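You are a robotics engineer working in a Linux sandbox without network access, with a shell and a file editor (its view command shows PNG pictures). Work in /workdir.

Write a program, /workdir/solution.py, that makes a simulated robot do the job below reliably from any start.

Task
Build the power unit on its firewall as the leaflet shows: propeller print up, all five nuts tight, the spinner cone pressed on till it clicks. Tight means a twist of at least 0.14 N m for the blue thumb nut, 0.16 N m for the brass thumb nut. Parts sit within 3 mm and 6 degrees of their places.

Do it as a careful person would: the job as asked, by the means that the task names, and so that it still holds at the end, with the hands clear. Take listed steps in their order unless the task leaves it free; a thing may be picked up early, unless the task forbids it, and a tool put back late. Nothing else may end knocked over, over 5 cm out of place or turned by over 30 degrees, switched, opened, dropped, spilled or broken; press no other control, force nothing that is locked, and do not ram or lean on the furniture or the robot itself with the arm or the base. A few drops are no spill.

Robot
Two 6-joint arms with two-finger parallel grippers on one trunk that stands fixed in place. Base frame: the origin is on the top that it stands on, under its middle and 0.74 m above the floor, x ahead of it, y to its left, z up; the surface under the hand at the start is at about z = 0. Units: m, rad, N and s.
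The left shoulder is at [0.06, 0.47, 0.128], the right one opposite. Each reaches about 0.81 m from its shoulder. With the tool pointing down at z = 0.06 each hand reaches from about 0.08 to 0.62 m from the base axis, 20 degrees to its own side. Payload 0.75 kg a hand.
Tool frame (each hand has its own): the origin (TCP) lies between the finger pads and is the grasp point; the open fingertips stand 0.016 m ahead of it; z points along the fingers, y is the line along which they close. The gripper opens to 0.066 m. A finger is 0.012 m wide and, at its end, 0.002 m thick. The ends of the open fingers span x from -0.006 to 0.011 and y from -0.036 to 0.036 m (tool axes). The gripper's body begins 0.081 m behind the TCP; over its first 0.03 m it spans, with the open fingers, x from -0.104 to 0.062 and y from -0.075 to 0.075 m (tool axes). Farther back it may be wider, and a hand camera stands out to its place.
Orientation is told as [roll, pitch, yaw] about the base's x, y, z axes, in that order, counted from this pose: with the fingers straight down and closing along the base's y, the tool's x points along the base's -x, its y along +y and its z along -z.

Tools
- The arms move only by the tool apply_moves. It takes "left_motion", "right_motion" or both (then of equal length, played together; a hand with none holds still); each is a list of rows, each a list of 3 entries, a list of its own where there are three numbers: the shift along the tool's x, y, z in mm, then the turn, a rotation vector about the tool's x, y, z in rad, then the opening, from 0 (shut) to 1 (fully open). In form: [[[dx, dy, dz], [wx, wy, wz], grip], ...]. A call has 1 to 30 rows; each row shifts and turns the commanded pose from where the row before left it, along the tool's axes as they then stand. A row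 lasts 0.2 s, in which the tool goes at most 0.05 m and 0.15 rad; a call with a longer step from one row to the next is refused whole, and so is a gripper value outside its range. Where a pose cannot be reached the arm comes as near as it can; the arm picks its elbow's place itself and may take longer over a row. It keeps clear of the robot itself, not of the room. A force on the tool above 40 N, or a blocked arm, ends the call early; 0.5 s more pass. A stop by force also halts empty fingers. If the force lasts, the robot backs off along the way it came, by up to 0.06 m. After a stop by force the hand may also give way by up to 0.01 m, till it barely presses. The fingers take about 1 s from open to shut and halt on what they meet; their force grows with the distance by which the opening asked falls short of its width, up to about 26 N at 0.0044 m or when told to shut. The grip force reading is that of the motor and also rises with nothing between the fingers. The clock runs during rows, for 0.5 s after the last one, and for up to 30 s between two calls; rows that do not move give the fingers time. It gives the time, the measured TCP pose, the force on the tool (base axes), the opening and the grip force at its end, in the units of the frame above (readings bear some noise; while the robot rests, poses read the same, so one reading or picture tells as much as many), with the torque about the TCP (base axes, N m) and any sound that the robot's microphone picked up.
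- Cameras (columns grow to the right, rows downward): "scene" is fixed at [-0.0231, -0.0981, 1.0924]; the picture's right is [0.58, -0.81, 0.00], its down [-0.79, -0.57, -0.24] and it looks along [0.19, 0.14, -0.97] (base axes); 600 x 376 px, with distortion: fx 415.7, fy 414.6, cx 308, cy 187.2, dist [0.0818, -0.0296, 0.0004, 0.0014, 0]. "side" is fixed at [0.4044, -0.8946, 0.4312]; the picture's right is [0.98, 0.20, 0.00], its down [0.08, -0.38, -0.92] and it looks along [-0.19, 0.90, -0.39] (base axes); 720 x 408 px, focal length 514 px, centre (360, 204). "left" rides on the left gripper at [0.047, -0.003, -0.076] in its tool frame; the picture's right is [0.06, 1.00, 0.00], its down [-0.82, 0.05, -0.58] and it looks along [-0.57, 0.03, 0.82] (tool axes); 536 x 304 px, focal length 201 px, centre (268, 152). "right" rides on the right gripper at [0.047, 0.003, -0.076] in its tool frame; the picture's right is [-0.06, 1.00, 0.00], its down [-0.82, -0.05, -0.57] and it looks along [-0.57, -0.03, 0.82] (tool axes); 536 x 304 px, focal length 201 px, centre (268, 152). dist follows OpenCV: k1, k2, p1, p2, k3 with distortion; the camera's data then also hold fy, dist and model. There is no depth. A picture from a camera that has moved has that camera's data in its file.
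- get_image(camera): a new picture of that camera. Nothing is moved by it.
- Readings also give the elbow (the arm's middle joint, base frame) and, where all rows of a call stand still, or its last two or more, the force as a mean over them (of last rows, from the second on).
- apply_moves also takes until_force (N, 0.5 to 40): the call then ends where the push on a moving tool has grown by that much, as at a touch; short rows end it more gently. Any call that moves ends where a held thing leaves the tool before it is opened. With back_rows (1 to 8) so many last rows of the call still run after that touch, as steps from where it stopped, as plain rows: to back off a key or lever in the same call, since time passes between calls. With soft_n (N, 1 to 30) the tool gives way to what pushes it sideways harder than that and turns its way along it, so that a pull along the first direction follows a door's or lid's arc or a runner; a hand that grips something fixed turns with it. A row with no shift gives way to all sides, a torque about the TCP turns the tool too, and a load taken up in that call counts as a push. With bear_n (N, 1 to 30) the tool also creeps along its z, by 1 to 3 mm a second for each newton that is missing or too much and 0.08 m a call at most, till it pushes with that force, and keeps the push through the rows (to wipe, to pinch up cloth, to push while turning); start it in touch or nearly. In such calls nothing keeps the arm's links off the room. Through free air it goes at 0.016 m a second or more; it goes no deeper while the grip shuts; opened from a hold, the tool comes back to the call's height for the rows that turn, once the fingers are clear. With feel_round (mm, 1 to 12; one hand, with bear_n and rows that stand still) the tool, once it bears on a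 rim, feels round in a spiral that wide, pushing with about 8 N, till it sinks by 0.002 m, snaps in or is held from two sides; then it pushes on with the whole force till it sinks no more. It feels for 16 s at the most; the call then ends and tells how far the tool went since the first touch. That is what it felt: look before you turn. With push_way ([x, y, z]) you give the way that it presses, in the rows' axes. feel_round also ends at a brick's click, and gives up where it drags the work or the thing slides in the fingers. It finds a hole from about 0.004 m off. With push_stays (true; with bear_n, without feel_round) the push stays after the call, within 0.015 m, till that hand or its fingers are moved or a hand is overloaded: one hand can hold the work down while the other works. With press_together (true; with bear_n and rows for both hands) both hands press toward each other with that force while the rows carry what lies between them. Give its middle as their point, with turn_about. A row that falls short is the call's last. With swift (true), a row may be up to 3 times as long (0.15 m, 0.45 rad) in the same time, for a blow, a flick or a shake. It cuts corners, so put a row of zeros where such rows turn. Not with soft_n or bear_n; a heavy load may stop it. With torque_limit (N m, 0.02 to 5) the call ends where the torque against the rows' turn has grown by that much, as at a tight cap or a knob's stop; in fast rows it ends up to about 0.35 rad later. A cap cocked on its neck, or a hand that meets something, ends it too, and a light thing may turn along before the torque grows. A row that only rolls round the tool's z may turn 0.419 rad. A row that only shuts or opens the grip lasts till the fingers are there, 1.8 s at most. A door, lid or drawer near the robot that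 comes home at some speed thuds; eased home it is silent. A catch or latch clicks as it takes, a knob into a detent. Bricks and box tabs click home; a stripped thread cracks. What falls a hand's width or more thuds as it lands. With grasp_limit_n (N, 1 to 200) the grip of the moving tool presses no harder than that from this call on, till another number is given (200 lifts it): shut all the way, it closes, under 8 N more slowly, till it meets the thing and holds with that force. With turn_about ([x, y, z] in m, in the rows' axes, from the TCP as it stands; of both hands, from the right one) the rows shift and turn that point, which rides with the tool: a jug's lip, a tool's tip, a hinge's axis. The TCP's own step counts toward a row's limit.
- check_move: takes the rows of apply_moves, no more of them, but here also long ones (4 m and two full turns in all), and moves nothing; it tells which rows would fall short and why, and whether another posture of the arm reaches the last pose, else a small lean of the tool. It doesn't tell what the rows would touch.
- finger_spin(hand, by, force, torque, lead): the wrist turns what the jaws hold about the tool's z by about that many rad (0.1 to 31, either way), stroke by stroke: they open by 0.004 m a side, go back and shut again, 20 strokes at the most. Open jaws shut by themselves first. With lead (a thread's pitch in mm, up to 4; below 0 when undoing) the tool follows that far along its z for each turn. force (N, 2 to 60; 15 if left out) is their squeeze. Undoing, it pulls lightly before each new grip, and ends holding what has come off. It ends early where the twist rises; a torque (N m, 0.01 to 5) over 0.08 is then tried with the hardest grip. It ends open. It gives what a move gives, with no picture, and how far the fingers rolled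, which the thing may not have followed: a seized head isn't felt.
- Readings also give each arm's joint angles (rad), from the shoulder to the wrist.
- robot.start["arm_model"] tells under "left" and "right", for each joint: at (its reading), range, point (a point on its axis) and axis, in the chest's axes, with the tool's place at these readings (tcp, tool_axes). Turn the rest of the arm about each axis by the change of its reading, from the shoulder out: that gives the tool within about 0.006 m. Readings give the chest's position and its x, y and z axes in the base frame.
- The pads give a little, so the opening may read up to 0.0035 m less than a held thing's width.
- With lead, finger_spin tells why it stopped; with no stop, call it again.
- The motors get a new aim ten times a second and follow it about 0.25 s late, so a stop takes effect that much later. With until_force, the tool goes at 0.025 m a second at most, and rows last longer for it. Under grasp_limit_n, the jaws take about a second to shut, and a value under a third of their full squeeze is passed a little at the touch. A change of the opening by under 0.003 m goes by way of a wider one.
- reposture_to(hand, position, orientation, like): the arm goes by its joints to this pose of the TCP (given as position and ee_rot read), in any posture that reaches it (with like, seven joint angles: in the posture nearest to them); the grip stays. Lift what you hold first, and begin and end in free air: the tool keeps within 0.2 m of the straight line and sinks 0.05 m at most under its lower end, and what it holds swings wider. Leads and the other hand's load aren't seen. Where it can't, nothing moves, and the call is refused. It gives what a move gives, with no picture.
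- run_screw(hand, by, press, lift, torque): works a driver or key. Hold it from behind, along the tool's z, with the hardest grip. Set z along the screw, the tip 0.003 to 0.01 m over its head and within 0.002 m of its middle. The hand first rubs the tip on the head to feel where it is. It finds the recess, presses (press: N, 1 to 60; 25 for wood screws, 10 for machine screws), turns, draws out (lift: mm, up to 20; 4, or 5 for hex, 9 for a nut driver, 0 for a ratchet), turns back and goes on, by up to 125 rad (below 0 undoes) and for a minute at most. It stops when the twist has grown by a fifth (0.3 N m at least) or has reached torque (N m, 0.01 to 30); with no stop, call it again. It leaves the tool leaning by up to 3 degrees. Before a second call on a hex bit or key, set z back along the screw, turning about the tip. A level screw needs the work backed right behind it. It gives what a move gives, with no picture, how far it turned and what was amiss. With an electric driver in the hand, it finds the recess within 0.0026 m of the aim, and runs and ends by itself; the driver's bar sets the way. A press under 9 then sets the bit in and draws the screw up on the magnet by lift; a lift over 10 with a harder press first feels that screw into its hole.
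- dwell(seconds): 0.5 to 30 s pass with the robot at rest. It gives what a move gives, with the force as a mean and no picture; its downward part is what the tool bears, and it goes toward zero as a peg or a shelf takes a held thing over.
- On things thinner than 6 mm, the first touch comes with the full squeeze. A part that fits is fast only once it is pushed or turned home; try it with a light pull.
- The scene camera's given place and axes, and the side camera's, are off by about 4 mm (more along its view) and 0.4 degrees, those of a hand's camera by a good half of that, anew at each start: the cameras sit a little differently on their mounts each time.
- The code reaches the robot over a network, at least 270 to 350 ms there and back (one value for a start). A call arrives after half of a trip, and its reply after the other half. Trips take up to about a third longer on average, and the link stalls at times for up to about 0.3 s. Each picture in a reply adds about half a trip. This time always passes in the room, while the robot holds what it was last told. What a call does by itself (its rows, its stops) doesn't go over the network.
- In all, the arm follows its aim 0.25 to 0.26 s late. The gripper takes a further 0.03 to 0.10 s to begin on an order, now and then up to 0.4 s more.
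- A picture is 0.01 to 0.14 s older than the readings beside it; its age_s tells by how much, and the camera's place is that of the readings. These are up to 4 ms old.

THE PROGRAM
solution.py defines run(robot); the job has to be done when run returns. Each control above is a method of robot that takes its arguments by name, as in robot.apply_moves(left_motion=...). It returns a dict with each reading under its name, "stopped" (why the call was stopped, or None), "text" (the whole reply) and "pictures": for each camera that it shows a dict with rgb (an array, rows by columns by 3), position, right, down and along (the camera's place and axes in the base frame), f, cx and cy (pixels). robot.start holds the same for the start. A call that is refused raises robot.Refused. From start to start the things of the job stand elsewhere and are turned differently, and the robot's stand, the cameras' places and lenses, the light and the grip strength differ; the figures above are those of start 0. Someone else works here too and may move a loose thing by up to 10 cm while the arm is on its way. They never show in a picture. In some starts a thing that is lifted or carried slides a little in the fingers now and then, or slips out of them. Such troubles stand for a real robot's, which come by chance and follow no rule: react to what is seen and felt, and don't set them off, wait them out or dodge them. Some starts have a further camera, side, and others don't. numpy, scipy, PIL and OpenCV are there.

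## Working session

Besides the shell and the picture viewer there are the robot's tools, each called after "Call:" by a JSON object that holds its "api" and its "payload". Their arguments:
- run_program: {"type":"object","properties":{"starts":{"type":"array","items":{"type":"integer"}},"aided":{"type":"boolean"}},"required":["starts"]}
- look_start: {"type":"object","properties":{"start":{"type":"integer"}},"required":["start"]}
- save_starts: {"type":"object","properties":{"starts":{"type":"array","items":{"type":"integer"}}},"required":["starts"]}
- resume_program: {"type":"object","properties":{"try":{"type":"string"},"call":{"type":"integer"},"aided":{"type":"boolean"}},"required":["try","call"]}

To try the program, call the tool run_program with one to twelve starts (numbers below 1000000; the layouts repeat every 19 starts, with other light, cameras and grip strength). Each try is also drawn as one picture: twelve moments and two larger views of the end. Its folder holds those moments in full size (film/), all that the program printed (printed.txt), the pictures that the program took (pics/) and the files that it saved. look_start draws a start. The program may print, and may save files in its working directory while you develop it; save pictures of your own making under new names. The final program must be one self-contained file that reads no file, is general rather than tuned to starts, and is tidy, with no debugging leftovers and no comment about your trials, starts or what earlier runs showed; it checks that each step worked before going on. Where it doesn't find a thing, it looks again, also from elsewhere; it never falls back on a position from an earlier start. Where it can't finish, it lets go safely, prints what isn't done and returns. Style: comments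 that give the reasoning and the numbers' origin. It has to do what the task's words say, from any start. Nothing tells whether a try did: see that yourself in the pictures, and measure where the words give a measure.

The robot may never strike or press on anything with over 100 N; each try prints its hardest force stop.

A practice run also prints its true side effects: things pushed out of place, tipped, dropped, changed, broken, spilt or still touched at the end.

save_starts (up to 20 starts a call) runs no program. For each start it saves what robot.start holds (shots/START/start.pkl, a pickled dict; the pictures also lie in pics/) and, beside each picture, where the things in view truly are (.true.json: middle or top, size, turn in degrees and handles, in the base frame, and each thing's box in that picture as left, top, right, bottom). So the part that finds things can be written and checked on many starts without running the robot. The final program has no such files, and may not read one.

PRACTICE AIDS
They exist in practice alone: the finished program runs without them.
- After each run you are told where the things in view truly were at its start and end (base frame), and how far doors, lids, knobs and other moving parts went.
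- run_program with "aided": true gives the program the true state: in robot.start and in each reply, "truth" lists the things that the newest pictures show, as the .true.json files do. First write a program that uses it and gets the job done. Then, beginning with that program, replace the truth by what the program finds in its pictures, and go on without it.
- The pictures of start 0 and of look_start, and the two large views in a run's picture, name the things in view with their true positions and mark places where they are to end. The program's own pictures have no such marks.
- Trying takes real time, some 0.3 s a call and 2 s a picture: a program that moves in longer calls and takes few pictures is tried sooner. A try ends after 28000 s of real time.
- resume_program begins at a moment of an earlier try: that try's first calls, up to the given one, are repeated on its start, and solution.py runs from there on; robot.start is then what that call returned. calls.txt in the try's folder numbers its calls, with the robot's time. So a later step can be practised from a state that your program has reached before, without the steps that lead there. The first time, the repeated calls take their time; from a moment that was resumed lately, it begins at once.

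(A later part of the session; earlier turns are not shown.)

```bash
cd /workdir; cat src/d_view.py src/e_room.py src/g_cell.py
```

```text
# ------------------------------------------------------------------------------------------------
# Pictures. Each one is matched to the board's ruling and the firewall's edges to get its true pose.
# ------------------------------------------------------------------------------------------------
def sample(image, uv):
    """The image at fractional pixel positions, 0 outside it."""
    flat = uv.reshape(-1, 2).astype(np.float32)
    grid = np.vstack([flat, np.zeros((1024 - len(flat) % 1024, 2), np.float32)]).reshape(-1, 1024, 2)
    values = cv2.remap(image, grid, None, cv2.INTER_LINEAR)
    return values.reshape((-1,) + image.shape[2:])[:len(flat)].reshape(uv.shape[:-1] + image.shape[2:])


def blur(image, sigma):
    return cv2.GaussianBlur(image, (0, 0), sigma)


def peaks(profiles, offsets):
    """The place, to a fraction of a step, and the height of each row's maximum (0 at a row's end)."""
    i, k = profiles[:, 1:-1].argmax(1) + 1, np.arange(len(profiles))
    a, b, c = profiles[k, i - 1], profiles[k, i], profiles[k, i + 1]
    between = np.clip(0.5 * (a - c) / np.minimum(a - 2 * b + c, -1e-9), -0.5, 0.5)
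    return offsets[i] + between * (offsets[1] - offsets[0]), b * ((b >= a) & (b >= c))


def _ruling():
    """Points on the board's lines with the lines' directions, but for those under the stand."""
    rows = [(x, y, 0, 1) for x in np.arange(-3, 4) * GRID for y in np.arange(-0.43, 0.431, 0.01)]
    rows += [(x, y, 1, 0) for y in np.arange(-8, 9) * GRID for x in np.arange(-0.155, 0.156, 0.01)]
    rows = np.array(rows) + np.r_[BOARD_MIDDLE, 0, 0]
    rows = rows[(abs(rows[:, :2]) > BASE_HALF + 0.01).any(1)]
    return np.c_[rows[:, :2], np.full(len(rows), BOARD_TOP)], np.c_[rows[:, 2:], np.zeros(len(rows))]


def _ply_edges():
    """Points on the firewall's outline, anticlockwise, but for those under its two clamps."""
    points, ways = [], []
    for k in range(4):
        out, way = heading(k * np.pi / 2), heading((k + 1) * np.pi / 2)
        for s in np.arange(-0.048, 0.049, 0.004):
            if k % 2 == 0 or abs(s) > 0.014:
                points.append(out * PLY_HALF + way * s + PLY_TOP * EZ)
                ways.append(way)
    return np.array(points), np.array(ways)


RULING, PLY_EDGES = _ruling(), _ply_edges()


class View:
    """A hand camera's picture with the camera's true pose C."""

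    def __init__(self, picture, C):
        self.rgb, self.C = picture["rgb"].astype(np.float32), C
        self.f, self.centre = picture["f"], np.array([picture["cx"], picture["cy"]]) - 0.5
        self.size = np.array(self.rgb.shape[1::-1])
        self.hidden = np.zeros(self.rgb.shape[:2], np.uint8)

    def hide_fingers(self, tool, width):
        for side in (1, -1):
            outline = cv2.convexHull(self.project(apply(tool, finger_points(width, side))).astype(np.float32))
            cv2.fillConvexPoly(self.hidden, outline.round().astype(np.int32), 1)
        self.hidden = cv2.dilate(self.hidden, np.ones((5, 5), np.uint8))

    def project(self, points, C=None):
        C = self.C if C is None else C
        local = (points - C[:3, 3]) @ C[:3, :3]
        return local[..., :2] / np.maximum(local[..., 2:], 1e-3) * self.f + self.centre

    def ray(self, uv):
        local = (np.asarray(uv, float) - self.centre) / self.f
        return np.concatenate([local, np.ones(local.shape[:-1] + (1,))], -1) @ self.C[:3, :3].T

    def on_plane(self, uv, z):
        ray = self.ray(uv)
        return self.C[:3, 3] + ray * ((z - self.C[2, 3]) / np.minimum(ray[..., 2:], -1e-3))

    def shows(self, uv, margin=2):
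        inside = ((uv > margin) & (uv < self.size - 1 - margin)).all(-1)
        at = np.clip(uv + 0.5, 0, self.size - 1).astype(int)
        return inside & (self.hidden[at[..., 1], at[..., 0]] == 0)

    def across(self, image, points, ways, reach, along):
        """Profiles of the image across projected lines: those points that show, their pixels,
        the pixel normals (to the right of the way, seen from above), the offsets, the profiles."""
        uv = self.project(points)
        keep = self.shows(uv) & (length(points - self.C[:3, 3]) < 0.55)
        points, uv = points[keep], uv[keep]
        tangent = unit(self.project(points + ways[keep] * MM) - uv)
        normal = np.c_[-tangent[:, 1], tangent[:, 0]]
        offsets = np.arange(-reach - 1, reach + 1.01, 0.5)
        grid = (uv[:, None, None] + offsets[:, None, None] * normal[:, None, None]
                + np.arange(-along, along + 1)[:, None] * tangent[:, None, None])
        return points, uv, normal, offsets, sample(image, grid).mean(2)


class BoardMatch:
    """Finds a view's camera pose from the ruling and the firewall, starting from a prediction."""

    def __init__(self, view):
        self.view = view
        # The ruling is thin, a few percent lighter than the grey board: a top-hat of the log image.
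        grey = blur(np.log(view.rgb.mean(2) + 8), 0.8)
        lines = grey - cv2.morphologyEx(grey, cv2.MORPH_OPEN, np.ones((9, 9), np.uint8))
        smooth = np.log(blur(view.rgb, 1) + 8)
        tint = smooth - smooth.mean(2, keepdims=True)
        plain = (smooth.mean(2) > np.log(70)) & (abs(tint).max(2) < 0.15) & (view.hidden == 0)
        self.plain = cv2.erode(plain.astype(np.uint8), np.ones((7, 7), np.uint8))
        self.lines = np.clip(lines - cv2.blur(lines, (15, 15)), -0.06, 0.06) * self.plain
        self.wood = blur(view.rgb[..., :2].mean(2) - view.rgb[..., 2], 0.6)

    def _matches(self, reach):
        points, uv, normal, offsets, profiles = self.view.across(self.lines, *RULING, reach, 4)
        where, height = peaks(profiles, offsets)
        keep = height > 0.008
        found = [points[keep], normal[keep], (uv + where[:, None] * normal)[keep], np.minimum(height[keep] / 0.03, 1)]
        points, uv, normal, offsets, profiles = self.view.across(self.wood, *PLY_EDGES, reach + 0.5, 2)
        where, height = peaks(profiles[:, :-2] - profiles[:, 2:], offsets[1:-1])
        keep = (height > 12) & self.view.shows(uv + (reach + 2) * normal) & self.view.shows(uv - (reach + 2) * normal)
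        edges = [points[keep], normal[keep], (uv + where[:, None] * normal)[keep], np.ones(keep.sum())]
        return [np.concatenate(pair) for pair in zip(found, edges)]

    def _refine(self, C, predicted, firmness, reaches):
        view = self.view
        for reach in reaches:
            view.C = C
            points, normal, uv, weight = self._matches(reach)
            for _ in range(3):
                error = ((view.project(points, C) - uv) * normal).sum(1)
                J = np.array([((view.project(points, nudged(C, d)) - uv) * normal).sum(1) - error
                              for d in 1e-5 * np.eye(6)]).T / 1e-5
                # 0.6 px of noise a point, and next to no say for points that are far off.
                W = weight / (1 + (error / max(reach / 2, 0.7)) ** 2) ** 2 / 0.6 ** 2
                information, slope = J.T @ (J * W[:, None]), J.T @ (W * error)
                step = -np.linalg.solve(information + firmness, slope + firmness @ difference(C, predicted))
                C = nudged(C, step)
        off = difference(C, predicted)
        support = (weight * np.exp(-2 * error ** 2)).sum()
        return support - min(off @ firmness @ off, 100) / 2, support, weight.sum(), C, information, slope + information @ step

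    def _guesses(self, predicted, cov):
        """The likeliest of many poses drawn about the prediction, by a blurred copy of the lines."""
        view = self.view
        soft = blur(np.maximum(self.lines, 0), 1.5)
        soft = (soft - cv2.blur(soft, (17, 17))) * self.plain
        edge = length(np.dstack([cv2.Sobel(blur(self.wood, 1.5), -1, *d) for d in ((1, 0), (0, 1))]))
        edge = np.minimum(edge / 100, 1) * 0.02
        draws = np.random.default_rng(0).multivariate_normal(np.zeros(6), cov, 2500, method="eigh")
        poses = np.array([nudged(predicted, x) for x in draws])
        scores = np.zeros(len(poses))
        for image, points in ((soft, RULING[0][::2]), (edge, PLY_EDGES[0][::2])):
            points = points[(abs(view.project(points, predicted) - view.centre) < view.centre + 20).all(1)]
            local = (points - poses[:, None, :3, 3]) @ poses[:, :3, :3]
            scores += sample(image, local[..., :2] / np.maximum(local[..., 2:], 1e-3) * view.f + view.centre).sum(1)
        return list(poses[np.argsort(-scores)[:6]])

    def fit(self, predicted, cov, guesses=None):
        """Sets the view's pose; gives what Calibration.add needs, or None if the match is poor."""
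        firmness = np.linalg.inv(cov)
        sure = np.sqrt(np.trace(cov[:3, :3])) / 0.15 + np.sqrt(np.trace(cov[3:, 3:])) < 3 / self.view.f
        if sure:
            fits = [self._refine(predicted, predicted, firmness, (3, 2, 1.5))]
        else:
            guesses = guesses or [predicted] + self._guesses(predicted, cov)
            fits = [self._refine(C, predicted, firmness, (6, 4, 3, 2, 1.5)) for C in guesses]
        _, support, total, C, information, slope = max(fits, key=lambda fit: fit[0])
        self.quality = sure, support, total
        good = support > (15 if sure else 70) and support > 0.65 * total
        self.view.C = C if good else predicted
        return (C, information, slope) if good else None

    def first_fit(self, predicted, cov):
        """As fit, while the stand's place is not yet known: the ruling repeats, so the search starts
        from a square of wood in a dark frame."""
        view, step = self.view, 0.004
        axis = np.arange(-0.3, 0.3, step)
        plane = np.stack(np.meshgrid(axis, axis, [PLY_TOP], indexing="ij"), -1)[:, :, 0]
        wood = sample(np.clip(self.wood / (view.rgb.mean(2) + 20) * 5 - 0.5, 0, 1), view.project(plane))
        inner, outer = int(2 * PLY_HALF / step) | 1, int(0.14 / step) | 1
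        fill = cv2.blur(wood, (inner, inner))
        score = fill - (cv2.blur(wood, (outer, outer)) * outer ** 2 - fill * inner ** 2) / (outer ** 2 - inner ** 2)
        if score.max() < 0.45:
            return None
        C = nudged(predicted, np.r_[-plane[np.unravel_index(score.argmax(), score.shape)][:2], 0, 0, 0, 0])
        orbit = np.vstack([np.cross(np.eye(3), C[:3, 3] - PLY_TOP * EZ).T, np.eye(3)])    # round the firewall
        spread = orbit @ orbit.T * 0.045 ** 2 + np.diag([0.003] * 3 + [0.002] * 3) ** 2
        return self.fit(predicted, cov, [C] + self._guesses(C, spread))


# ------------------------------------------------------------------------------------------------
# Keeping clear. A solid is a row: the middle and the half sides of an upright box, a radius that is
# added round it sideways, and a padding added all round. That covers boxes, posts and balls.
# ------------------------------------------------------------------------------------------------
def box(low, high):
    return np.r_[np.add(low, high) / 2, np.subtract(high, low) / 2, 0, 0]


def post(xy, radius, top, padding=0.0):
    return np.r_[xy[:2], top / 2, 0, 0, top / 2, radius, padding]


def ball_solids(balls):
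    return np.c_[balls[:, :3], np.zeros((len(balls), 4)), balls[:, 3]]


def fixed_solids(arms):
    solids = [box((-1, -1, -0.1), (1, 1, 0)), box((0.36, -1, 0), (1, 1, 1)), box((-1, 0.635, 0), (1, 1, 1)),
              box((*(BOARD_MIDDLE - BOARD_HALF), 0), (*(BOARD_MIDDLE + BOARD_HALF), BOARD_TOP)),
              box((*-BASE_HALF, 0), (*BASE_HALF, BASE_TOP)), box((-PLY_HALF, -PLY_HALF, 0), (PLY_HALF, PLY_HALF, PLY_TOP))]
    solids += [post((0, side * 0.056), 0.012, 0.044) for side in (1, -1)]                   # the clamps
    solids += [post(xy, 0.003, STUD_TOP) for xy in STUDS] + [post(xy, 0.003, 0.029) for xy in PEGS]
    solids += [post(xy, radius, top) for xy in RESTS for radius, top in ((0.009, REST_TOP), (0.003, 0.034))]
    # The leaflet leans back by 28 degrees; it may stand some centimetres to either side.
    solids += [box((0.165 + 0.53 * z, -0.28, z), (0.4, 0.28, z + 0.03)) for z in np.arange(0, 0.28, 0.03)]
    # The robot refuses to come within about 0.02 m of its own feet and of its mast, which leans back.
    for arm in arms:
        solids += [post(arm.shoulder, 0.068, 0.155, 0.028), post(arm.shoulder, 0.098, 0.018, 0.02)]
    mast = arms[0].cal.foot()[:3, 3]
    solids += [post(mast, 0.045, 0.04, 0.012), post(mast, 0.028, 0.1, 0.02), post(mast - 0.02 * EX, 0.025, 0.6, 0.02)]
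    return np.array(solids)


def clearance(balls, solids):
    """The least gap between any of the balls (x, y, z, radius) and any of the solids."""
    def gaps(points, solids):
        out = np.maximum(abs(points[:, None] - solids[:, :3]) - solids[:, 3:6], 0)
        return np.hypot(np.maximum(np.hypot(out[..., 0], out[..., 1]) - solids[:, 6], 0), out[..., 2]) - solids[:, 7]
    low, high = balls[:, :3].min(0), balls[:, :3].max(0)
    near = (abs(solids[:, :3] - (low + high) / 2) < (high - low) / 2 + solids[:, 3:6] + 0.06
            + solids[:, 6:].sum(1, keepdims=True)).all(1)
    return (gaps(balls[:, :3], solids[near]) - balls[:, 3:]).min(initial=0.06)


def hand_balls(width, load=np.zeros((0, 4))):
    """The hand and its load as balls in the tool frame. Their radii are the margin that the hand's
    pose calls for: 1.5 mm at the fingertips, and 2.5 degrees about them."""
    points = np.vstack([finger_points(width, 1), finger_points(width, -1), BODY])
    return np.vstack([np.c_[points, 0.0015 + 0.044 * length(points - TIP)], load])


def placed(M, balls):
    return np.c_[apply(M, balls[:, :3]), balls[:, 3]]


def arm_clearance(arm, q, balls, solids):
    """The gap of the hand's balls and of the arm at the joints q. The upper arm ends in a corner
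    0.06 m behind the elbow, which is what comes nearest to a wall."""
    M, points, axes = arm.chain.links(q + arm.cal.offsets(q))
    corner = points[1] + turn(-0.2 * axes[1]) @ (points[2] - points[1])
    links = np.c_[[corner, points[2], points[3], (points[3] + points[4]) / 2, points[4]], np.full(5, 0.04)]
    foot = arm.cal.foot()
    return min(clearance(placed(foot @ M, balls), solids), clearance(placed(foot, links), solids))


def route(arm, goal, balls, solids):
    """Joint angles to run through on the way to goal: the lowest way that keeps clear, so that
    what is carried has not far to fall. Both ends may lie nearer to things than the rest."""
    def lifted(q, z):
        M = arm.cal.tool(q)
        inward = unit((arm.shoulder - M[:3, 3]) * [1, 1, 0])
        for share in (0, 0.5, 1, 2, -0.5):
            rise = max(z - M[2, 3], 0)
            up = arm.joints(pose(rise * (EZ + share * inward)) @ M, q)
            if up is not None:
                return up
        return q

    def worst(knots):
        stations = np.concatenate([np.linspace(a, b, int(abs(b - a) @ REACH_PER_JOINT / 0.02) + 2)[1:]
                                   for a, b in zip([arm.q] + knots, knots)])
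        from_ends = [np.maximum(0, abs(stations - end) @ REACH_PER_JOINT - 0.02) for end in (arm.q, goal)]
        wanted = np.minimum(0.015, np.minimum(ends[0] + 0.1 * from_ends[0], ends[1] + 0.1 * from_ends[1]))
        least = 0.0
        for q, gap in zip(stations, wanted):
            least = min(least, arm_clearance(arm, q, balls, solids) - gap)
            if least < best[0]:
                break
        return least

    ends = [min(arm_clearance(arm, q, balls, solids), 0.01) - 0.002 for q in (arm.q, goal)]
    lowest = min(arm.cal.tool(q)[2, 3] for q in (arm.q, goal))
    ways = [lambda: [goal]] + [lambda z=z: [lifted(arm.q, z), lifted(goal, z), goal]
                               for z in np.arange(lowest + 0.03, 0.3, 0.035)]
    # Last resort: draw the arm in to a middling posture, and swing and roll it there.
    ways.append(lambda: [lifted(arm.q, 0.2)] + [np.r_[q[0], -0.25, 1.7, 0, 1.75, q[5]] for q in (arm.q, goal)]
                + [lifted(goal, 0.2), goal])
    best = -np.inf, None
    for way in ways:
        knots = way()
        best = max(best, (worst(knots), knots), key=lambda pair: pair[0])
        if best[0] >= 0:
            break
    if best[0] < -0.012:
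        raise Trouble(f"no clear way for the {arm.side} arm")
    return best[1]


REACH_PER_JOINT = np.array([0.45, 0.45, 0.35, 0.2, 0.2, 0.12])      # the hand's travel per radian, about


def strain(q):
    """A cost for postures in which the arm is imprecise or has little room left."""
    return (6 * max(0.8 - q[2], 0) + 2 * max(q[2] - 2.2, 0) + 2 * max(0.7 - q[4], 0) + 2 * max(q[4] - 2, 0)
            + 0.3 * abs(q[3]) + 0.1 * abs(q[5]) + 2 * max(abs(q[5]) - 2.6, 0))


def viewpoints(arm, point, balls, solids, distance=0.16, elevation=58 * DEG):
    """Postures from which the camera sees the point between the open fingers, one for each side
    that allows it: (cost, the camera's bearing, joints)."""
    found = []
    for yaw in np.arange(0, 2 * np.pi, 30 * DEG):
        for extra, (farther, steeper, off_axis) in enumerate(
                [(0, 0, 32), (0, 0, 15), (0.03, 10, 38), (0.04, -12, 15), (0.07, 15, 38), (0.1, 0, 20)]):
            up = min(elevation + steeper * DEG, 85 * DEG)
            M = hand_pose(np.zeros(3), yaw, np.pi / 2 - up - off_axis * DEG)
            M[:3, 3] = (point + (distance + farther) * (np.sin(up) * EZ - np.cos(up) * heading(yaw))
                        - M[:3, :3] @ arm.cal.eye()[:3, 3])
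            q = arm.joints(M)
            if q is not None and arm_clearance(arm, q, balls, solids) > 0.008:
                found.append((0.35 * extra + 0.5 * strain(q), yaw, q))
                break
    return found


# ------------------------------------------------------------------------------------------------
# The work cell: both arms, what they have seen, and moves that keep clear of it.
# ------------------------------------------------------------------------------------------------
class Cell:
    STAND_GUESS = np.array([0.35, 0.01])     # in the base frame: the middle of the space that both arms reach
    # Left-hand poses (x, y, z, yaw, lean) in the base frame, mirrored for the right: high above every
    # part, and unlike enough for the calibration to tell the joints' offsets apart.
    CALIBRATION = [(0.30, 0.12, 0.22, -45, 0), (0.30, 0.10, 0.18, -90, 0), (0.30, 0.23, 0.19, -90, -12),
                   (0.36, 0.22, 0.19, 0, 15), (0.25, 0.22, 0.19, 0, 0), (0.27, 0.33, 0.25, -40, 0)]
    PARKED = (0.26, 0.43, 0.22, -10, 0)

    def __init__(self, robot):
        self.robot = robot
        self.arms = [Arm(robot, side, self.STAND_GUESS) for side in ("left", "right")]
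        self.parts, self.fixed, self.working = [], None, None

    @staticmethod
    def posture(arm, x, y, z, yaw, lean):
        mirror = 1 if arm.side == "left" else -1
        return arm.joints(hand_pose(apply(arm.cal.foot(), [x, mirror * y, z]), mirror * yaw * DEG, lean * DEG))

    def look(self, arm):
        """Takes a picture, which also refines the arm's calibration."""
        picture = self.robot.get_image(camera=arm.side)["pictures"][arm.side]
        q = arm.chain.solve(camera_pose(picture) @ inverse(arm.cal.mount), arm.q)
        C, cov = arm.cal.predict(q)
        view = View(picture, C)
        view.hide_fingers(arm.cal.tool(q), arm.opening)
        match = BoardMatch(view)
        found = match.fit(C, cov) if arm.cal.sightings else match.first_fit(C, cov)
        if found:
            arm.cal.add(q, *found)
        view.tool = view.C @ inverse(arm.cal.eye())
        return view

    def calibrate(self):
        for arm in self.arms:
            arm.through([self.posture(arm, *self.PARKED)])
        for arm in self.arms:
            for _ in range(3):
                for place in self.CALIBRATION:
                    arm.through([self.posture(arm, *place)])
                    self.look(arm)
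                if len(arm.cal.sightings) >= 5:
                    break
            else:
                raise Trouble("the firewall stand and its board were not found")
            arm.through([self.posture(arm, *self.PARKED)])
        self.fixed = fixed_solids(self.arms)

    def solids(self, without=None):
        return np.vstack([self.fixed] + [ball_solids(part.balls) for part in self.parts if part is not without])

    def travel(self, arm, q, load=np.zeros((0, 4)), without=None):
        """Takes an arm to the joints q. Only one arm works at a time; the other waits by its foot."""
        if self.working not in (None, arm):
            self.park()
        self.working = arm
        if not arm.through(route(arm, q, hand_balls(arm.opening, load), self.solids(without))):
            raise Trouble(f"the {arm.side} arm was stopped on its way")

    def park(self):
        if self.working:
            self.travel(self.working, self.posture(self.working, *self.PARKED))
        self.working = None
```

```bash
cd /workdir; cat dev/lv.py dev/t_dbg.py dev/t_col.py dev/fake.py dev/mk.py mont.py; ls runs; ls runs/013_start19 | head; du -sh runs
```

```text
import sys; sys.path.insert(0,'/workdir/dev'); sys.path.insert(0,'/workdir')
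from core import *
from mont import mont
import pickle
np.set_printoptions(precision=2,suppress=True,linewidth=220)
def views(run):
    st,LOG=pickle.load(open('/workdir/runs/'+run+'/log.pkl','rb'))
    out=[]
    for n,k,o in LOG:
        if n=='view':
            if 'png' in o['pic']: o['pic']['rgb']=cv2.imdecode(o['pic']['png'],1)
            v=View(o['pic'],o['C']); v.hide_fingers(o['tool'],o['opening']); v.truth=o.get('truth'); v.ok=o.get('ok'); v.__dict__.update(tag=o.get('tag',''),side=k,tool=o['tool'],opening=o['opening'],n=o.get('n'),other=o.get('other')); out.append(v)
    return st,out
def bgr(v): return np.ascontiguousarray(v.rgb[...,::-1].astype(np.uint8))
def crop(v,p,half,size=240,gain=1):
    uv=v.project(np.array(p,float)); s=size/(2*half*v.f/max(((np.array(p)-v.C[:3,3])@v.C[:3,2]),0.02))
    A=np.array([[s,0,size/2-s*uv[0]],[0,s,size/2-s*uv[1]]])
    im=cv2.warpAffine(np.clip(bgr(v)*float(gain),0,255).astype(np.uint8),A,(size,size),flags=cv2.INTER_CUBIC)
    return im,A
def truths(st,name):
    s=[t for t in st['truth'] if 'stand' in t['name']][0]
    return [(np.array(t['centre'])-np.r_[s['centre'][:2],0],t) for t in st['truth'] if name in t['name']]
def ortho(v,T,a,b,c,ra,rb,s,step,gain=1.2,flip=False):
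    A,B=np.meshgrid(np.arange(ra[0],ra[1],1/s),np.arange(rb[0],rb[1],1/s))
    if flip: B=B[::-1]
    P=np.zeros(A.shape+(3,)); P[...,a]=A*MM; P[...,b]=B*MM; P[...,3-a-b]=c*MM
    uv=v.project(apply(T,P)).astype(np.float32)
    im=np.clip(cv2.remap(v.rgb,uv,None,cv2.INTER_CUBIC)[...,::-1]*gain,0,255).astype(np.uint8).copy(); o=im.copy()
    for x in range(int(np.ceil(ra[0]/step))*step,ra[1],step):
        cv2.line(o,(int((x-ra[0])*s),0),(int((x-ra[0])*s),2000),(255,0,255) if x==0 else (0,200,0),1)
        for i in (im,o): cv2.putText(i,str(x),(int((x-ra[0])*s)+2,12),0,0.4,(255,0,0))
    for x in range(int(np.ceil(rb[0]/step))*step,rb[1],step):
        y=int((x-rb[0])*s); y=im.shape[0]-1-y if flip else y
        cv2.line(o,(0,y),(2000,y),(255,0,255) if x==0 else (0,200,0),1)
        for i in (im,o): cv2.putText(i,str(x),(2,y-2),0,0.4,(255,0,0))
    return cv2.addWeighted(im,0.6,o,0.4,0)
def side(v,p,*a,**k):
    return ortho(v,pose(p,turn((bearing(p-v.C[:3,3])-np.pi/2)*EZ)),0,2,0,*a,flip=True,**k)

import glob
def runs(p): return sorted(r.split('/')[-1] for r in glob.glob('/workdir/runs/'+p+'*'))
def seen(st,v,name):
    s=[t for t in st['truth'] if 'stand' in t['name']][0]
    return [(np.array(t['centre'])-np.r_[s['centre'][:2],0],t) for t in v.truth if name in t['name']]
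import pickle,time,os,sys,traceback
LOG=[]
START=int(os.getcwd().split('start')[-1]) if 'start' in os.getcwd() else -1
OUT=open('out.txt','w',buffering=1) if START>=0 else sys.stdout
SPY=[None]
def P(*a): print('%d %.0f %.0f'%(SPY[0].n,SPY[0].t,time.process_time()),*a,file=OUT)
class Spy:
    def __init__(s,r): s.r=r; s.start=r.start; s.Refused=r.Refused; s.n=0; s.t=0; s.truth=r.start.get('truth'); SPY[0]=s; s.last=None
    def __getattr__(s,n):
        def f(**k):
            o=getattr(s.r,n)(**k); s.n+=1; s.t=o.get('t',s.t); s.last=o
            LOG.append((n,k,{a:b for a,b in o.items() if a not in('pictures','truth')}))
            if o.get('truth'): s.truth=o['truth']
            b=brief(o).split('|',1)
            if n!='get_image' and len(b)>1: P('   >>',b[1][:260])
            return o
        return f
def brief(r):
    return ' | '.join(l for l in r['text'].split('\n') if not l.startswith(('left_','right_','chest','left joints','right joints')))
TAG=['']
_look=Cell.look
def look(self,arm):
    k=len(arm.cal.sightings); pred=arm.cal.camera(arm.q)[0]
    view=_look(self,arm); d=difference(view.C,pred); pic=self.robot.last['pictures'][arm.side]
    if len(arm.cal.sightings)==k or abs(d[:3]).max()>0.001: P('   look',arm.side,len(arm.cal.sightings)>k,(d[:3]/MM).round(1),(d[3:]/DEG).round(2))
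    pic=dict(pic); pic['png']=cv2.imencode('.png',pic.pop('rgb'))[1]
    LOG.append(('view',arm.side,dict(pic=pic,C=view.C,tool=view.tool,opening=arm.opening,tag=TAG[0] or sys._getframe(1).f_code.co_name,n=self.robot.n,truth=self.robot.last.get('truth'),ok=len(arm.cal.sightings)>k)))
    view.n=self.robot.n
    return view
Cell.look=look
def truths(robot,name,truth=None):
    st=[t for t in robot.start['truth'] if 'stand' in t['name']][0]
    return [(np.array(t['centre'])-np.r_[st['centre'][:2],0],t) for t in (truth or robot.start['truth']) if name in t['name']]
def run(robot):
    robot=Spy(robot); np.set_printoptions(suppress=True,linewidth=200)
    try: go(robot)
    except Exception: P(traceback.format_exc()); print('CRASH')
    finally: P('END'); pickle.dump((robot.start,LOG),open('log.pkl','wb'))
class TP:
    def __init__(s,p,t):
        r=length(np.array(t['size']))/2*0.85; s.p=p; s.name=t['name']; s.balls=np.array([[*p,min(r,0.045)]])
def go(robot):
    cell=Cell(robot); TAG[0]='cal'; cell.calibrate(); P('calibrated')
    cell.parts=[TP(p,t) for n in('spacer','nut','cone','electric','washer','backplate','wooden') for p,t in truths(robot,n)]
    def visit(arm,p,tag,**k):
        vs=viewpoints(arm,p,hand_balls(OPEN),cell.solids(),**k); last=None
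        for i in range(2):
            if not vs: P('no view',tag,p); return
            c,yaw,q=min(vs,key=lambda v:v[0]+0.25*abs(v[2]-arm.q)@REACH_PER_JOINT/0.12*0.3+(0 if last is None else 3*max(0,1.4-abs(wrap(v[1]-last)))))
            last=yaw; vs=[v for v in vs if v[1]!=yaw]
            try: cell.travel(arm,q)
            except Trouble as e: P('trouble',tag,e); continue
            TAG[0]='%s %d'%(tag,i); cell.look(arm); P(TAG[0],p.round(2),'yaw %.0f cost %.2f'%(yaw/DEG,c),q.round(2))
    for arm,sg in zip(cell.arms,(1,-1)):
        for x,y in ((0.06,.44),(0.06,.26),(0.06,.08),(-.12,.08),(-.12,.26),(-.12,.44),(-.3,.26),(-.3,.08)):
            visit(arm,np.array([x,sg*y,0.012]),'survey',distance=0.27)
        todo=[t for t in cell.parts if min(cell.arms,key=lambda a:length(a.shoulder-t.p)) is arm]
        while todo:
            t=min(todo,key=lambda t:length(t.p-arm.tool[:3,3])); todo.remove(t)
            visit(arm,t.p,t.name,distance=0.15+t.balls[0,3])
    cell.park()
"""Dry run without pictures: a play-model arm, to catch plain errors and reach problems."""
import sys,pickle,json,glob,numpy as np,faulthandler; faulthandler.dump_traceback_later(280,exit=True)
sys.path.insert(0,'/workdir')
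import solution as S
class Fake:
    Refused=type('Refused',(Exception,),{})
    def __init__(s,n):
        s.start=pickle.load(open(f'/workdir/shots/{n}/start.pkl','rb')); s.t=0
        s.start['truth']=json.load(open(glob.glob(f'/workdir/shots/{n}/pics/*scene*.true.json')[0]))['things']
        s.ch={k:S.Chain(s.start,k) for k in('left','right')}; s.q={k:np.array(s.start[k+'_joint angles'])[S.Chain.MOVING] for k in s.ch}
        s.M={k:s.ch[k].forward(s.q[k]) for k in s.ch}; s.g={k:.066 for k in s.ch}
    def apply_moves(s,**k):
        text=''
        for side,ch in s.ch.items():
            for d,w,g in k.get(side+'_motion',[]):
                assert np.linalg.norm(d)<=50 and (np.linalg.norm(w)<=0.15 or (not any(d) and not any(w[:2]) and abs(w[2])<0.419)),(d,w)
                s.M[side]=s.M[side]@S.pose(np.array(d)*1e-3,S.turn(w)); c=ch.solve(s.M[side],s.q[side]); s.g[side]=g*.066; s.t+=.2
                if c is None or c[2]<0.25: text='out of reach'; print('REACH'); continue
                r=np.linalg.norm((ch.links(c)[1][5]-ch.points[1])[:2]); h=np.array([1,6.4+27*r,7,.6,3.5,1.5])*1e-3; m=np.array([0,-13*r,-2,0,0,0])*1e-3
                s.q[side]=np.clip(s.q[side],c-m-h,c-m+h); s.c=c
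        o=dict(stopped=None,text=text,t=s.t); s.t+=.85
        for side,ch in s.ch.items():
            q=s.q[side]; F,pts,ax=ch.links(q); R=F[:3,:3]@S.DOWN.T; c=ch.solve(s.M[side],q); tq=-((q if c is None else c)-q)*S.Servo.SPRING
            o.update({side+'_position':F[:3,3],side+'_ee_rot':[np.arctan2(R[2,1],R[2,2]),-np.arcsin(R[2,0]),np.arctan2(R[1,0],R[0,0])],side+'_joint angles':np.insert(q,2,0),side+'_opening':s.g[side],side+'_grasp_force':0,
              side+'_force':np.linalg.solve(np.cross(ax[:3],pts[4]-pts[:3]),tq[:3]).round(1).tolist(),side+'_torque':np.linalg.solve(ax[3:],tq[3:]).round(2).tolist()})
        return o
if __name__=='__main__':
    f=Fake(int(sys.argv[1])); c=[t['centre'] for t in f.start['truth'] if 'stand' in t['name']][0]
    def look(self,arm): arm.cal.x[6:8]=-np.array(c[:2]); arm.cal.sightings.append(0)
    S.Cell.look=look; S.pickle=type('p',(),{'dump':lambda *a:None}); S.run(f); print('time',f.t)
import sys,glob
parts=sorted(glob.glob('/workdir/src/*.py'))
txt=''.join(open(p).read() for p in parts)
open('/workdir/dev/core.py','w').write(txt)
if len(sys.argv)>1: txt+=''.join(open(a).read() for a in sys.argv[1:])
open('/workdir/solution.py','w').write(txt.rstrip()+'\n')
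import sys,cv2,numpy as np
def mont(files,out,cols=2,scale=1.5,rot=False,crop=None):
    ims=[]
    for f in files:
        im=cv2.imread(f) if isinstance(f,str) else f
        if crop: im=im[crop[1]:crop[3],crop[0]:crop[2]]
        if rot: im=im[::-1,::-1]
        im=cv2.resize(im,None,fx=scale,fy=scale,interpolation=cv2.INTER_CUBIC)
        if isinstance(f,str): cv2.putText(im,f.split('/')[-1][:-4],(3,14),0,0.5,(0,0,255),1)
        ims.append(im)
    h=max(i.shape[0] for i in ims); w=max(i.shape[1] for i in ims)
    ims=[np.pad(i,((0,h-i.shape[0]),(0,w-i.shape[1]),(0,0))) for i in ims]
    while len(ims)%cols: ims.append(ims[0]*0)
    cv2.imwrite(out,np.vstack([np.hstack(ims[i:i+cols]) for i in range(0,len(ims),cols)]))
if __name__=='__main__':
    import argparse
    a=argparse.ArgumentParser(); a.add_argument('f',nargs='+'); a.add_argument('-o',default='v/m.png'); a.add_argument('-c',type=int,default=2); a.add_argument('-s',type=float,default=1.5); a.add_argument('-r',action='store_true'); a.add_argument('--crop',type=lambda s:[int(x) for x in s.split(',')])
    a=a.parse_args(); mont(a.f,a.o,a.c,a.s,a.r,a.crop)
002_start0
003_start0
003_start11
003_start3
003_start8
004_start0
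004_start5
005_start1
005_start20
005_start39
006_start1
006_start20
006_start39
006_start58
007_start3
007_start8
008_start3
008_start8
009_start3
010_start3
010_start8
011_start8
012_start8
013_start19
013_start21
013_start22
013_start23
013_start24
013_start25
013_start26
013_start27
013_start28
013_start29
013_start30
013_start31
calls.txt
film
film.png
log.pkl
out.txt
pics
printed.txt
solution.py
1.3G	runs
```

```bash
cd /workdir; cat dev/t_base.py dev/t_e5.py dev/t_e6.py; cat shots/0/pics/*scene*.true.json | head -c 3500
```

```text
import pickle,time,os,sys,traceback
LOG=[]
START=int(os.getcwd().split('start')[-1]) if 'start' in os.getcwd() else -1
OUT=open('out.txt','w',buffering=1) if START>=0 else sys.stdout
def P(*a): print(*a,file=OUT)
class Spy:
    def __init__(s,r): s.r=r; s.start=r.start; s.Refused=r.Refused; s.n=0; s.truth=r.start.get('truth')
    def __getattr__(s,n):
        def f(**k):
            o=getattr(s.r,n)(**k); s.n+=1; LOG.append((n,k,o))
            if o.get('truth'): s.truth=o['truth']
            return o
        return f
def look(arm,tag=''):
    pic=arm.robot.get_image(camera=arm.side)['pictures'][arm.side]
    q=arm.chain.solve(camera_pose(pic)@inverse(arm.cal.mount),arm.q)
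    C,cov=arm.cal.predict(q); view=View(pic,C); m=BoardMatch(view); t=time.process_time()
    if not arm.cal.sightings:
        C1=m.firewall_guesses(C)
        J=np.zeros((6,3)); J[3:]=np.eye(3); J[:3]=np.cross(np.eye(3),C1[:3,3]-PLY_TOP*EZ).T
        cov1=J@J.T*0.045**2+np.diag([.003]*3+[.002]*3)**2
        r=m.fit(C,cov,[C1]+m._guesses(C1,cov1))
    else: r=m.fit(C,cov)
    if r: arm.cal.add(q,*r)
    d=difference(view.C,C)
    P(arm.robot.n,arm.side,'look',tag,m.quality[0],'%.0f/%.0f'%m.quality[1:],r is not None,(d[:3]/MM).round(1),(d[3:]/DEG).round(2))
    LOG.append(('view',arm.side,dict(pic=pic,C=view.C,q=q,tool=view.C@inverse(arm.cal.eye()),opening=arm.opening,tag=tag,n=arm.robot.n,other={a.side:a.tool for a in ARMS.values()})))
    return view
ARMS={}
def base_pose(arm,x,y,z,yaw,lean=0):
    sg=1 if arm.side=='left' else -1
    return hand_pose(apply(arm.cal.foot(),[x,sg*y,z]),sg*yaw*DEG,lean*DEG)
def err(arm,M,tag=''):
    d=difference(arm.tool,M); P(arm.robot.n,'   err',tag,(d[:3]/MM).round(1),(d[3:]/DEG).round(1),'F',arm.reply[arm.side+'_force'],'open %.4f'%arm.opening,arm.servo.x[9:].round(2),arm.reply['stopped'] or '')
def to(arm,M):
    if not arm.line(*arm.arc(arm.tool,M)): P('STOP',arm.reply['stopped'],arm.reply['text'][-300:])
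    err(arm,M)
def park(arm): to(arm,base_pose(arm,0.27,0.33,0.25,-40))
def setup(robot,sides=('left','right')):
    ARMS.update({s:Arm(robot,s,np.array([0.35,0.01])) for s in ('left','right')})
    for arm in ARMS.values(): park(arm)
    for s in sides:
        arm=ARMS[s]
        for p in [(0.30,0.12,0.22,-45),(0.30,0.10,0.18,-90),(0.30,0.23,0.19,-90,-12),(0.36,0.22,0.19,0,15),(0.25,0.22,0.19,0),(0.27,0.33,0.25,-40)]:
            to(arm,base_pose(arm,*p)); look(arm)
    return ARMS['left'],ARMS['right']
def truths(robot,name,truth=None):
    st=[t for t in robot.start['truth'] if 'stand' in t['name']][0]
    return [(np.array(t['centre'])-np.r_[st['centre'][:2],0],t) for t in (truth or robot.start['truth']) if name in t['name']]
def run(robot):
    robot=Spy(robot); np.set_printoptions(suppress=True,linewidth=200)
    try: go(robot)
    except Exception: P(traceback.format_exc()); print('CRASH')
    finally: pickle.dump((robot.start,LOG),open('log.pkl','wb'))
def save(robot,name,extra=None):
    for a in ARMS.values(): a.robot=None
    pickle.dump(({s:a.__dict__ for s,a in ARMS.items()},robot.n,robot.start,robot.truth,extra),open('ck_%s.pkl'%name,'wb')) if 0 else None
    st={s:dict(q=a.q,grip=a.grip,servo={k:v for k,v in a.servo.__dict__.items() if k not in('chain','cal')},cal={k:v for k,v in a.cal.__dict__.items() if k!='chain'}) for s,a in ARMS.items()}
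    pickle.dump((st,robot.n,robot.start,robot.truth,extra),open('ck_%s.pkl'%name,'wb'))
    for a in ARMS.values(): a.robot=robot
    P('CHECKPOINT',name,robot.n)
def load(robot,path):
    st,robot.n,start,robot.truth,extra=pickle.load(open('/workdir/runs/'+path,'rb'))
    now=robot.start; robot.start=start
    for s in st:
        a=ARMS[s]=Arm(robot,s,np.zeros(2)); a.cal.__dict__.update(st[s].pop('cal')); a.servo.__dict__.update(st[s].pop('servo')); a.__dict__.update(st[s])
        if s+'_position' in now: a.note(now)
    return ARMS['left'],ARMS['right'],extra
def brief(r):
    return ' | '.join(l for l in r['text'].split('\n') if not l.startswith(('left_','right_','chest','left joints','right joints')))
def grip_pose(tip,yaw,lean=0,x=0.002):
    return hand_pose(tip,yaw,lean)@pose([-x,0,-0.016])
def now(robot,name,p):
    c=truths(robot,name,robot.truth)
    return min(c,key=lambda c:length(c[0][:2]-p[:2])) if c else None
def tell(robot,name,p):
    c=now(robot,name,np.r_[p[:2],0]); P('      ',name,c and (c[0].round(4),c[1]['yaw'],c[1]['tilt'],c[1]['foot_top_z']))
def need(arm,p,el=0.6):
    for lean in range(0,50):
        q=arm.joints(grip_pose(p,bearing(p-arm.shoulder),lean*DEG))
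        if q is not None and q[2]>el: return lean*DEG
def perr(arm,point,target,tag):
    P(arm.robot.n,'   perr',tag,((apply(arm.tool,point)-target)*1e3).round(1),'tilt',(swing(arm.want[:3,2],arm.tool[:3,2])[:2]/DEG).round(1),'F',arm.force,arm.reply['stopped'] or '')
def pick(arm,name,p,t,tipz,width,yaw=None,lean=0,x=0.002,load=0):
    robot=arm.robot
    for k in range(3):
        y=bearing(p-arm.shoulder) if yaw is None else yaw(t)
        foot=t['foot_top_z'][0]; top=t['foot_top_z'][1]
        G=grip_pose([*p[:2],foot+tipz],y,lean,x); arm.lean=lean; arm.want=G
        up=raised(G,top+0.02-foot-tipz)
        if k==0:
            to(arm,raised(up,max(0.02,0.18-up[2,3]) if arm.joints(raised(up,max(0,0.18-up[2,3]))) is not None else 0.02)); arm.set_grip(width)
        arm.line(up); err(arm,up,'up'); look(arm,'pre '+name)
        n=now(robot,name,p) or (p,t)
        moved=length(n[0]-p)>0.002; p,t=n
        if not moved: break
    tip=np.array([x,0,0.016]); goal=apply(G,tip)
    arm.glide(tip,goal+0.006*EZ,0.008); perr(arm,tip,goal+0.006*EZ,'g1'); arm.glide(tip,goal); perr(arm,tip,goal,'g2')
    arm.set_grip(0); err(arm,G,'shut'); arm.servo.add_load(load)
    H=inverse(arm.tool)@pose([*p[:2],foot],turn(t['yaw']*DEG*EZ)); P('held',name,H[:3,3]*1e3,'force',arm.reply[arm.side+'_grasp_force'])
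    H[1,3]=0 if lean==0 else H[1,3]
    arm.line(raised(G,0.03),raised(G,0.17-foot) if arm.joints(raised(G,0.17-foot)) is not None else raised(G,0.1-foot)); look(arm,'lift '+name)
    return H
def onto(arm,name,H,xy,top,seat,yaw=None,release=0.03,load=0):
    robot=arm.robot
    if yaw is None: yaw=bearing(np.r_[xy,0]-arm.shoulder)
    def at(z):
        M=hand_pose([0,0,0],yaw,arm.lean); M[:3,3]=np.r_[xy,z]-M[:3,:3]@H[:3,3]; return M
    to(arm,at(top+0.026)); look(arm,'over '+name); arm.want=at(0); pt=H[:3,3]
    arm.line(at(top+0.012)); err(arm,at(top+0.012),'z12')
    for z in (0.007,0.003):
        g=np.r_[xy,min(top+z,apply(arm.tool,pt)[2]-0.001)]; arm.glide(pt,g); perr(arm,pt,g,'z%.3f'%z)
    look(arm,'near '+name)
    if seat is None: return at
    for z in ([top-0.008,seat] if seat<top-0.009 else [seat]):
        g=np.r_[xy,z]; arm.glide(pt,g,free=False); perr(arm,pt,g,'z%.3f'%z)
        if apply(arm.tool,pt)[2]-z>0.004:
            look(arm,'stuck '+name)
            arm.send([arm.servo.command]*3,bear_n=3,feel_round=3); P(brief(arm.reply)); perr(arm,pt,g,'felt')
    look(arm,'in '+name)
    if release:
        arm.rest_at(arm.tool); arm.set_grip(release); arm.servo.add_load(-load); arm.line(raised(arm.tool,top+0.04-arm.tool[2,3])); look(arm,'after '+name)
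        tell(robot,name,xy)
    return at
def twist(arm): return float(arm.torque@read_pose(arm.reply,arm.side)[:3,2])
def screw(arm,name,xy,z,pitch,width):
    robot=arm.robot; tip=np.array([0,0,0.016])
    def say(tag): P(robot.n,'   ',tag,'tip',((apply(arm.tool,tip)-np.r_[xy,0])*1e3).round(1),'want z %.1f'%(z*1e3),'roll %.2f'%arm.rolled,'tw %.3f'%twist(arm),'F',arm.force,'open',arm.opening,brief(arm.reply))
    def hold():
        arm.rest_at(hand_pose([*xy,z+0.016],yaw_of(arm.tool)))
    say('start'); look(arm,'screw'); tell(robot,name,xy)
    for k in range(14):
        q0=arm.rolled; done=not arm.roll(2.8-arm.rolled,torque_limit=0.12); z-=(arm.rolled-q0)/2/np.pi*pitch; say('turn'); 
        if k%2==0 or done: look(arm,'screw'); tell(robot,name,xy)
        if done: break
        hold(); arm.set_grip(width); arm.roll(-2.8-arm.rolled,torque_limit=0.2); say('back'); arm.set_grip(0)
    hold(); arm.set_grip(width); arm.roll(-0.9-arm.rolled); arm.set_grip(0); say('regrip')
    for k in range(8):
        arm.roll(0.06 if k<5 else 0.15,0.03); say('tighten')
    look(arm,'screw'); tell(robot,name,xy)
    arm.roll(-0.03); hold(); arm.set_grip(width+0.004); arm.line(raised(arm.tool,0.16-arm.tool[2,3]) if z<0.1 else raised(arm.tool,0.035)); look(arm,'screwed'); tell(robot,name,xy)
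CUR=[None]
def choose(p,arm=None):
    arm=arm or min(ARMS.values(),key=lambda a:length((p-a.shoulder)[:2]))
    if CUR[0] and arm is not CUR[0]: CUR[0].line(raised(CUR[0].tool,0.01)); park(CUR[0])
    CUR[0]=arm; return arm
def free_yaw(robot,arm,p,r):
    c=np.array([-0.0198,0]); obs=[q[:2] for n in('spacer','nut','cone','electric') for q,t in truths(robot,n) if length(q[:2]-p[:2])>0.003]+[c+[-0.09,y] for y in(.12,.18,.24,.3)]
    out=bearing(p-arm.shoulder)
    return max(out+np.arange(-90,91,10)*DEG,key=lambda y:min(0.025,min(length(o-p[:2]-s*r*heading(y+np.pi/2)[:2]) for o in obs for s in(1,-1)))-0.001*abs(y-out))
def stage1(robot,L,R):
    free=list(STUDS)
    for p,t in sorted(truths(robot,'spacer'),key=lambda c:-c[0][1]):
        arm=choose(p); xy=free.pop(int(np.argmax([s[1]*(1 if arm is L else -1) for s in free])))
        H=pick(arm,'spacer',p,t,0.011,0.03,lambda t:free_yaw(robot,arm,p,0.017),lean=need(arm,np.r_[xy,0.13])); onto(arm,'spacer',H,xy,0.075,0.035)
    p,t=truths(robot,'electric')[0]; arm=choose(p)
    want=bearing(-arm.shoulder); out=bearing(p-arm.shoulder)
    H=pick(arm,'electric',p,t,0.022,0.062,lambda t:out+wrap(t['yaw']*DEG-out,np.pi/2),load=2.3)
    rel=bearing((hand_pose([0,0,0],0)@H)[:3,0])
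    onto(arm,'electric',H,np.zeros(2),0.075,0.059,yaw=want+wrap(-rel-want,np.pi/2),release=0.06,load=2.3)
    arm.line(raised(arm.tool,0.06)); look(arm,'motor'); save(robot,'motor')
def stage2(robot,L,R):
    for (p,t),xy in zip(sorted(truths(robot,'blue'),key=lambda c:-c[0][1]),STUDS[[3,0]]):
        arm=choose(p,L); H=pick(arm,'blue',p,t,0.004,0.036,lambda t:free_yaw(robot,arm,p,0.02),x=0)
        at=onto(arm,'blue',H,xy,0.075,0.067,release=0)
        screw(arm,'blue',xy,0.072,0.0008,0.025)
    save(robot,'nuts')
def stage3(robot,L,R):
    for name,tipz,w,seat,rel,yaw in [('backplate',-0.003,0.066,0.105,0.06,None),('wooden',0.002,0.04,0.107,0.035,1),('washer',-0.003,0.04,0.121,0.035,None)]:
        p,t=truths(robot,name)[0]; arm=choose(p,R); out=bearing(p-arm.shoulder)
        H=pick(arm,name,p,t,tipz,w,(lambda t:out+wrap(t['yaw']*DEG-out,np.pi)) if yaw else None,lean=0 if yaw else need(arm,np.array([0,0,0.165])),x=0.003)
        onto(arm,name,H,np.zeros(2),0.137,seat,yaw=np.pi/2 if yaw else None,release=rel)
    save(robot,'washer')
    p,t=truths(robot,'brass')[0]; H=pick(R,'brass',p,t,0.004,0.04,x=0)
    onto(R,'brass',H,np.zeros(2),0.137,0.127,release=0); save(robot,'brass0',H)
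    screw(R,'brass',np.zeros(2),apply(R.tool,[0,0,0.016])[2],0.00125,0.03)
    save(robot,'brass')
def go(robot):
    L,R=setup(robot)
    stage1(robot,L,R); stage2(robot,L,R); stage3(robot,L,R)
def check(arm,poses):
    rows=[];A=arm.servo.command
    for B in poses:
        rows.append([((B[:3,3]-A[:3,3])@A[:3,:3]/MM).tolist(),turn_of(A[:3,:3].T@B[:3,:3]).tolist(),arm.grip]); A=B
    return arm.robot.check_move(**{arm.side+'_motion':rows})
def go(robot):
    L,R,_=load(robot,'010_start8/ck_brass.pkl'); arm=R
    p,t=truths(robot,'cone')[0]; out=bearing(p-arm.shoulder); foot=t['foot_top_z'][0]
    arm.line(raised(arm.tool,0.02)); arm.set_grip(OPEN)
    to(arm,hand_pose([*(p[:2]+[0.1,0.05]),0.17],out))
    rng=np.random.default_rng(0); sh=arm.chain.points[1]; data=[]
    for k in range(150):
        o=rng.uniform(0,0.8); r=rng.uniform(0.09,0.2); yaw=o+rng.uniform(-2.6,2.6); lean=rng.choice([0,0,rng.uniform(-0.6,0.6)]); z=rng.uniform(0.015,0.2)
        far=hand_pose([*(sh+0.3*heading(o))[:2],z+0.03],yaw,lean); near=hand_pose([*(sh+r*heading(o))[:2],z],yaw,lean)
        res=check(arm,[far,near]); data.append((far,near,res))
        if k<3: P(res)
    pickle.dump(data,open('check.pkl','wb'))
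    def spy(yaw,back,z,lean):
        M=hand_pose(np.r_[(p-back*heading(yaw))[:2],z],yaw,lean*DEG)
        if arm.joints(M) is None: P('no',yaw,back); return
        to(arm,M); look(arm,'cone')
    H=pick(arm,'cone',p,t,0.012,0.066,lambda t:out+wrap(t['yaw']*DEG-out,np.pi),x=0.003,lean=-18*DEG)
    P('opening',arm.opening)
    xy=np.array([0.03,-0.22]); onto(arm,'cone',H,xy,0.02,0.012,yaw=np.pi/2,release=0.066); arm.line(raised(arm.tool,0.06)); look(arm)
    p,t=now(robot,'cone',np.r_[xy,0]); out=bearing(p-arm.shoulder)
    for dy,back,z,lean in ((-30,0.05,0.08,0),(0,0.03,0.08,25),(45,0.02,0.08,25),(90,0.05,0.09,0),(60,0.0,0.1,0)):
        spy(out+dy*DEG,back,z,lean)
    H=pick(arm,'cone',p,t,0.012,0.066,lambda t:out+wrap(t['yaw']*DEG-out,np.pi),x=0.003,lean=10*DEG)
    P('opening',arm.opening); save(robot,'cone0',H)
    at=onto(arm,'cone',H,np.zeros(2),0.137,None,yaw=np.pi/2); pt=H[:3,3]
    for z in (0.128,0.122,0.118,0.114,0.111,0.108,0.105,0.102,0.099,0.096):
        g=np.r_[0,0,z]; ok=arm.glide(pt,g,free=False); perr(arm,pt,g,'z%.3f'%z); P(brief(arm.reply),arm.opening); look(arm,'press'); tell(robot,'cone',g)
        if not ok or 'click' in arm.reply['text'] or arm.force[2]>25: break
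    save(robot,'cone1',H)
    if 'click' not in arm.reply['text']:
        for n in (10,20,30):
            arm.send([arm.servo.command]*8,bear_n=n); P(n,brief(arm.reply),arm.force); look(arm,'bear'); tell(robot,'cone',g)
            if 'click' in arm.reply['text']: break
    arm.rest_at(arm.tool); arm.set_grip(OPEN); arm.line(raised(arm.tool,0.04)); look(arm,'done'); tell(robot,'cone',g)
    park(arm); look(arm,'done')
{"time_s": 0.0, "things": [{"name": "motor spacer", "centre": [0.246, 0.132, 0.025], "size": [0.013, 0.013, 0.025], "yaw": 102.0, "tilt": 0, "foot_top_z": [0.012, 0.037], "box": [293, 150, 298, 157]}, {"name": "motor spacer", "centre": [0.29, 0.3, 0.025], "size": [0.013, 0.013, 0.025], "yaw": 58.0, "tilt": 0, "foot_top_z": [0.012, 0.037], "box": [253, 104, 258, 112]}, {"name": "motor spacer", "centre": [0.3, 0.368, 0.025], "size": [0.013, 0.013, 0.025], "yaw": -179.0, "tilt": 0, "foot_top_z": [0.012, 0.037], "box": [236, 88, 241, 96]}, {"name": "motor spacer", "centre": [0.17, 0.372, 0.025], "size": [0.013, 0.013, 0.025], "yaw": 148.0, "tilt": 0, "foot_top_z": [0.012, 0.037], "box": [205, 122, 212, 130]}, {"name": "electric motor", "centre": [0.345, 0.21, 0.051], "size": [0.09, 0.09, 0.078], "yaw": -168.0, "tilt": 0, "foot_top_z": [0.012, 0.09], "box": [274, 95, 310, 131]}, {"name": "spinner backplate", "centre": [0.217, -0.16, 0.024], "size": [0.051, 0.051, 0.004], "yaw": -90.0, "tilt": 0, "foot_top_z": [0.022, 0.026], "box": [371, 214, 391, 234]}, {"name": "wooden propeller", "centre": [0.397, -0.27, 0.028], "size": [0.28, 0.027, 0.011], "yaw": -84.0, "tilt": 0, "foot_top_z": [0.022, 0.033], "box": [405, 167, 505, 220]}, {"name": "propeller washer", "centre": [0.217, -0.245, 0.024], "size": [0.022, 0.022, 0.003], "yaw": -90.0, "tilt": 0, "foot_top_z": [0.022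, 0.025], "box": [404, 239, 413, 247]}, {"name": "blue thumb nut", "centre": [0.13, 0.196, 0.01], "size": [0.02, 0.02, 0.012], "yaw": 91.0, "tilt": 90, "foot_top_z": [-0.002, 0.021], "box": [247, 172, 255, 179]}, {"name": "blue thumb nut", "centre": [0.201, 0.338, 0.018], "size": [0.02, 0.02, 0.012], "yaw": -13.0, "tilt": 0, "foot_top_z": [0.012, 0.024], "box": [221, 122, 229, 130]}, {"name": "blue thumb nut", "centre": [0.436, 0.349, 0.018], "size": [0.02, 0.02, 0.012], "yaw": 168.0, "tilt": 0, "foot_top_z": [0.012, 0.024]}, {"name": "blue thumb nut", "centre": [0.427, 0.242, 0.018], "size": [0.02, 0.02, 0.012], "yaw": -144.0, "tilt": 0, "foot_top_z": [0.012, 0.024]}, {"name": "brass thumb nut", "centre": [0.191, -0.38, 0.018], "size": [0.025, 0.025, 0.012], "yaw": 14.0, "tilt": 0, "foot_top_z": [0.012, 0.024], "box": [443, 278, 455, 288]}, {"name": "spinner cone", "centre": [0.017, -0.271, 0.019], "size": [0.049, 0.051, 0.056], "yaw": 56.0, "tilt": 118, "foot_top_z": [-0.025, 0.063], "box": [359, 307, 383, 332]}, {"name": "firewall stand", "centre": [0.327, -0.01, 0.044], "size": [0.16, 0.14, 0.063], "yaw": -90.0, "tilt": 0, "foot_top_z": [0.012, 0.075], "box": [317, 123, 395, 197]}, {"name": "power unit project board", "centre": [0.307, -0.01, 0.014], "size": [0.88, 0.33, 0.028], "yaw": -90.0, "tilt": 0, "foot_top_z": [0.0, 0.028], "box": [186, 61, 529, 318]}]}
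```

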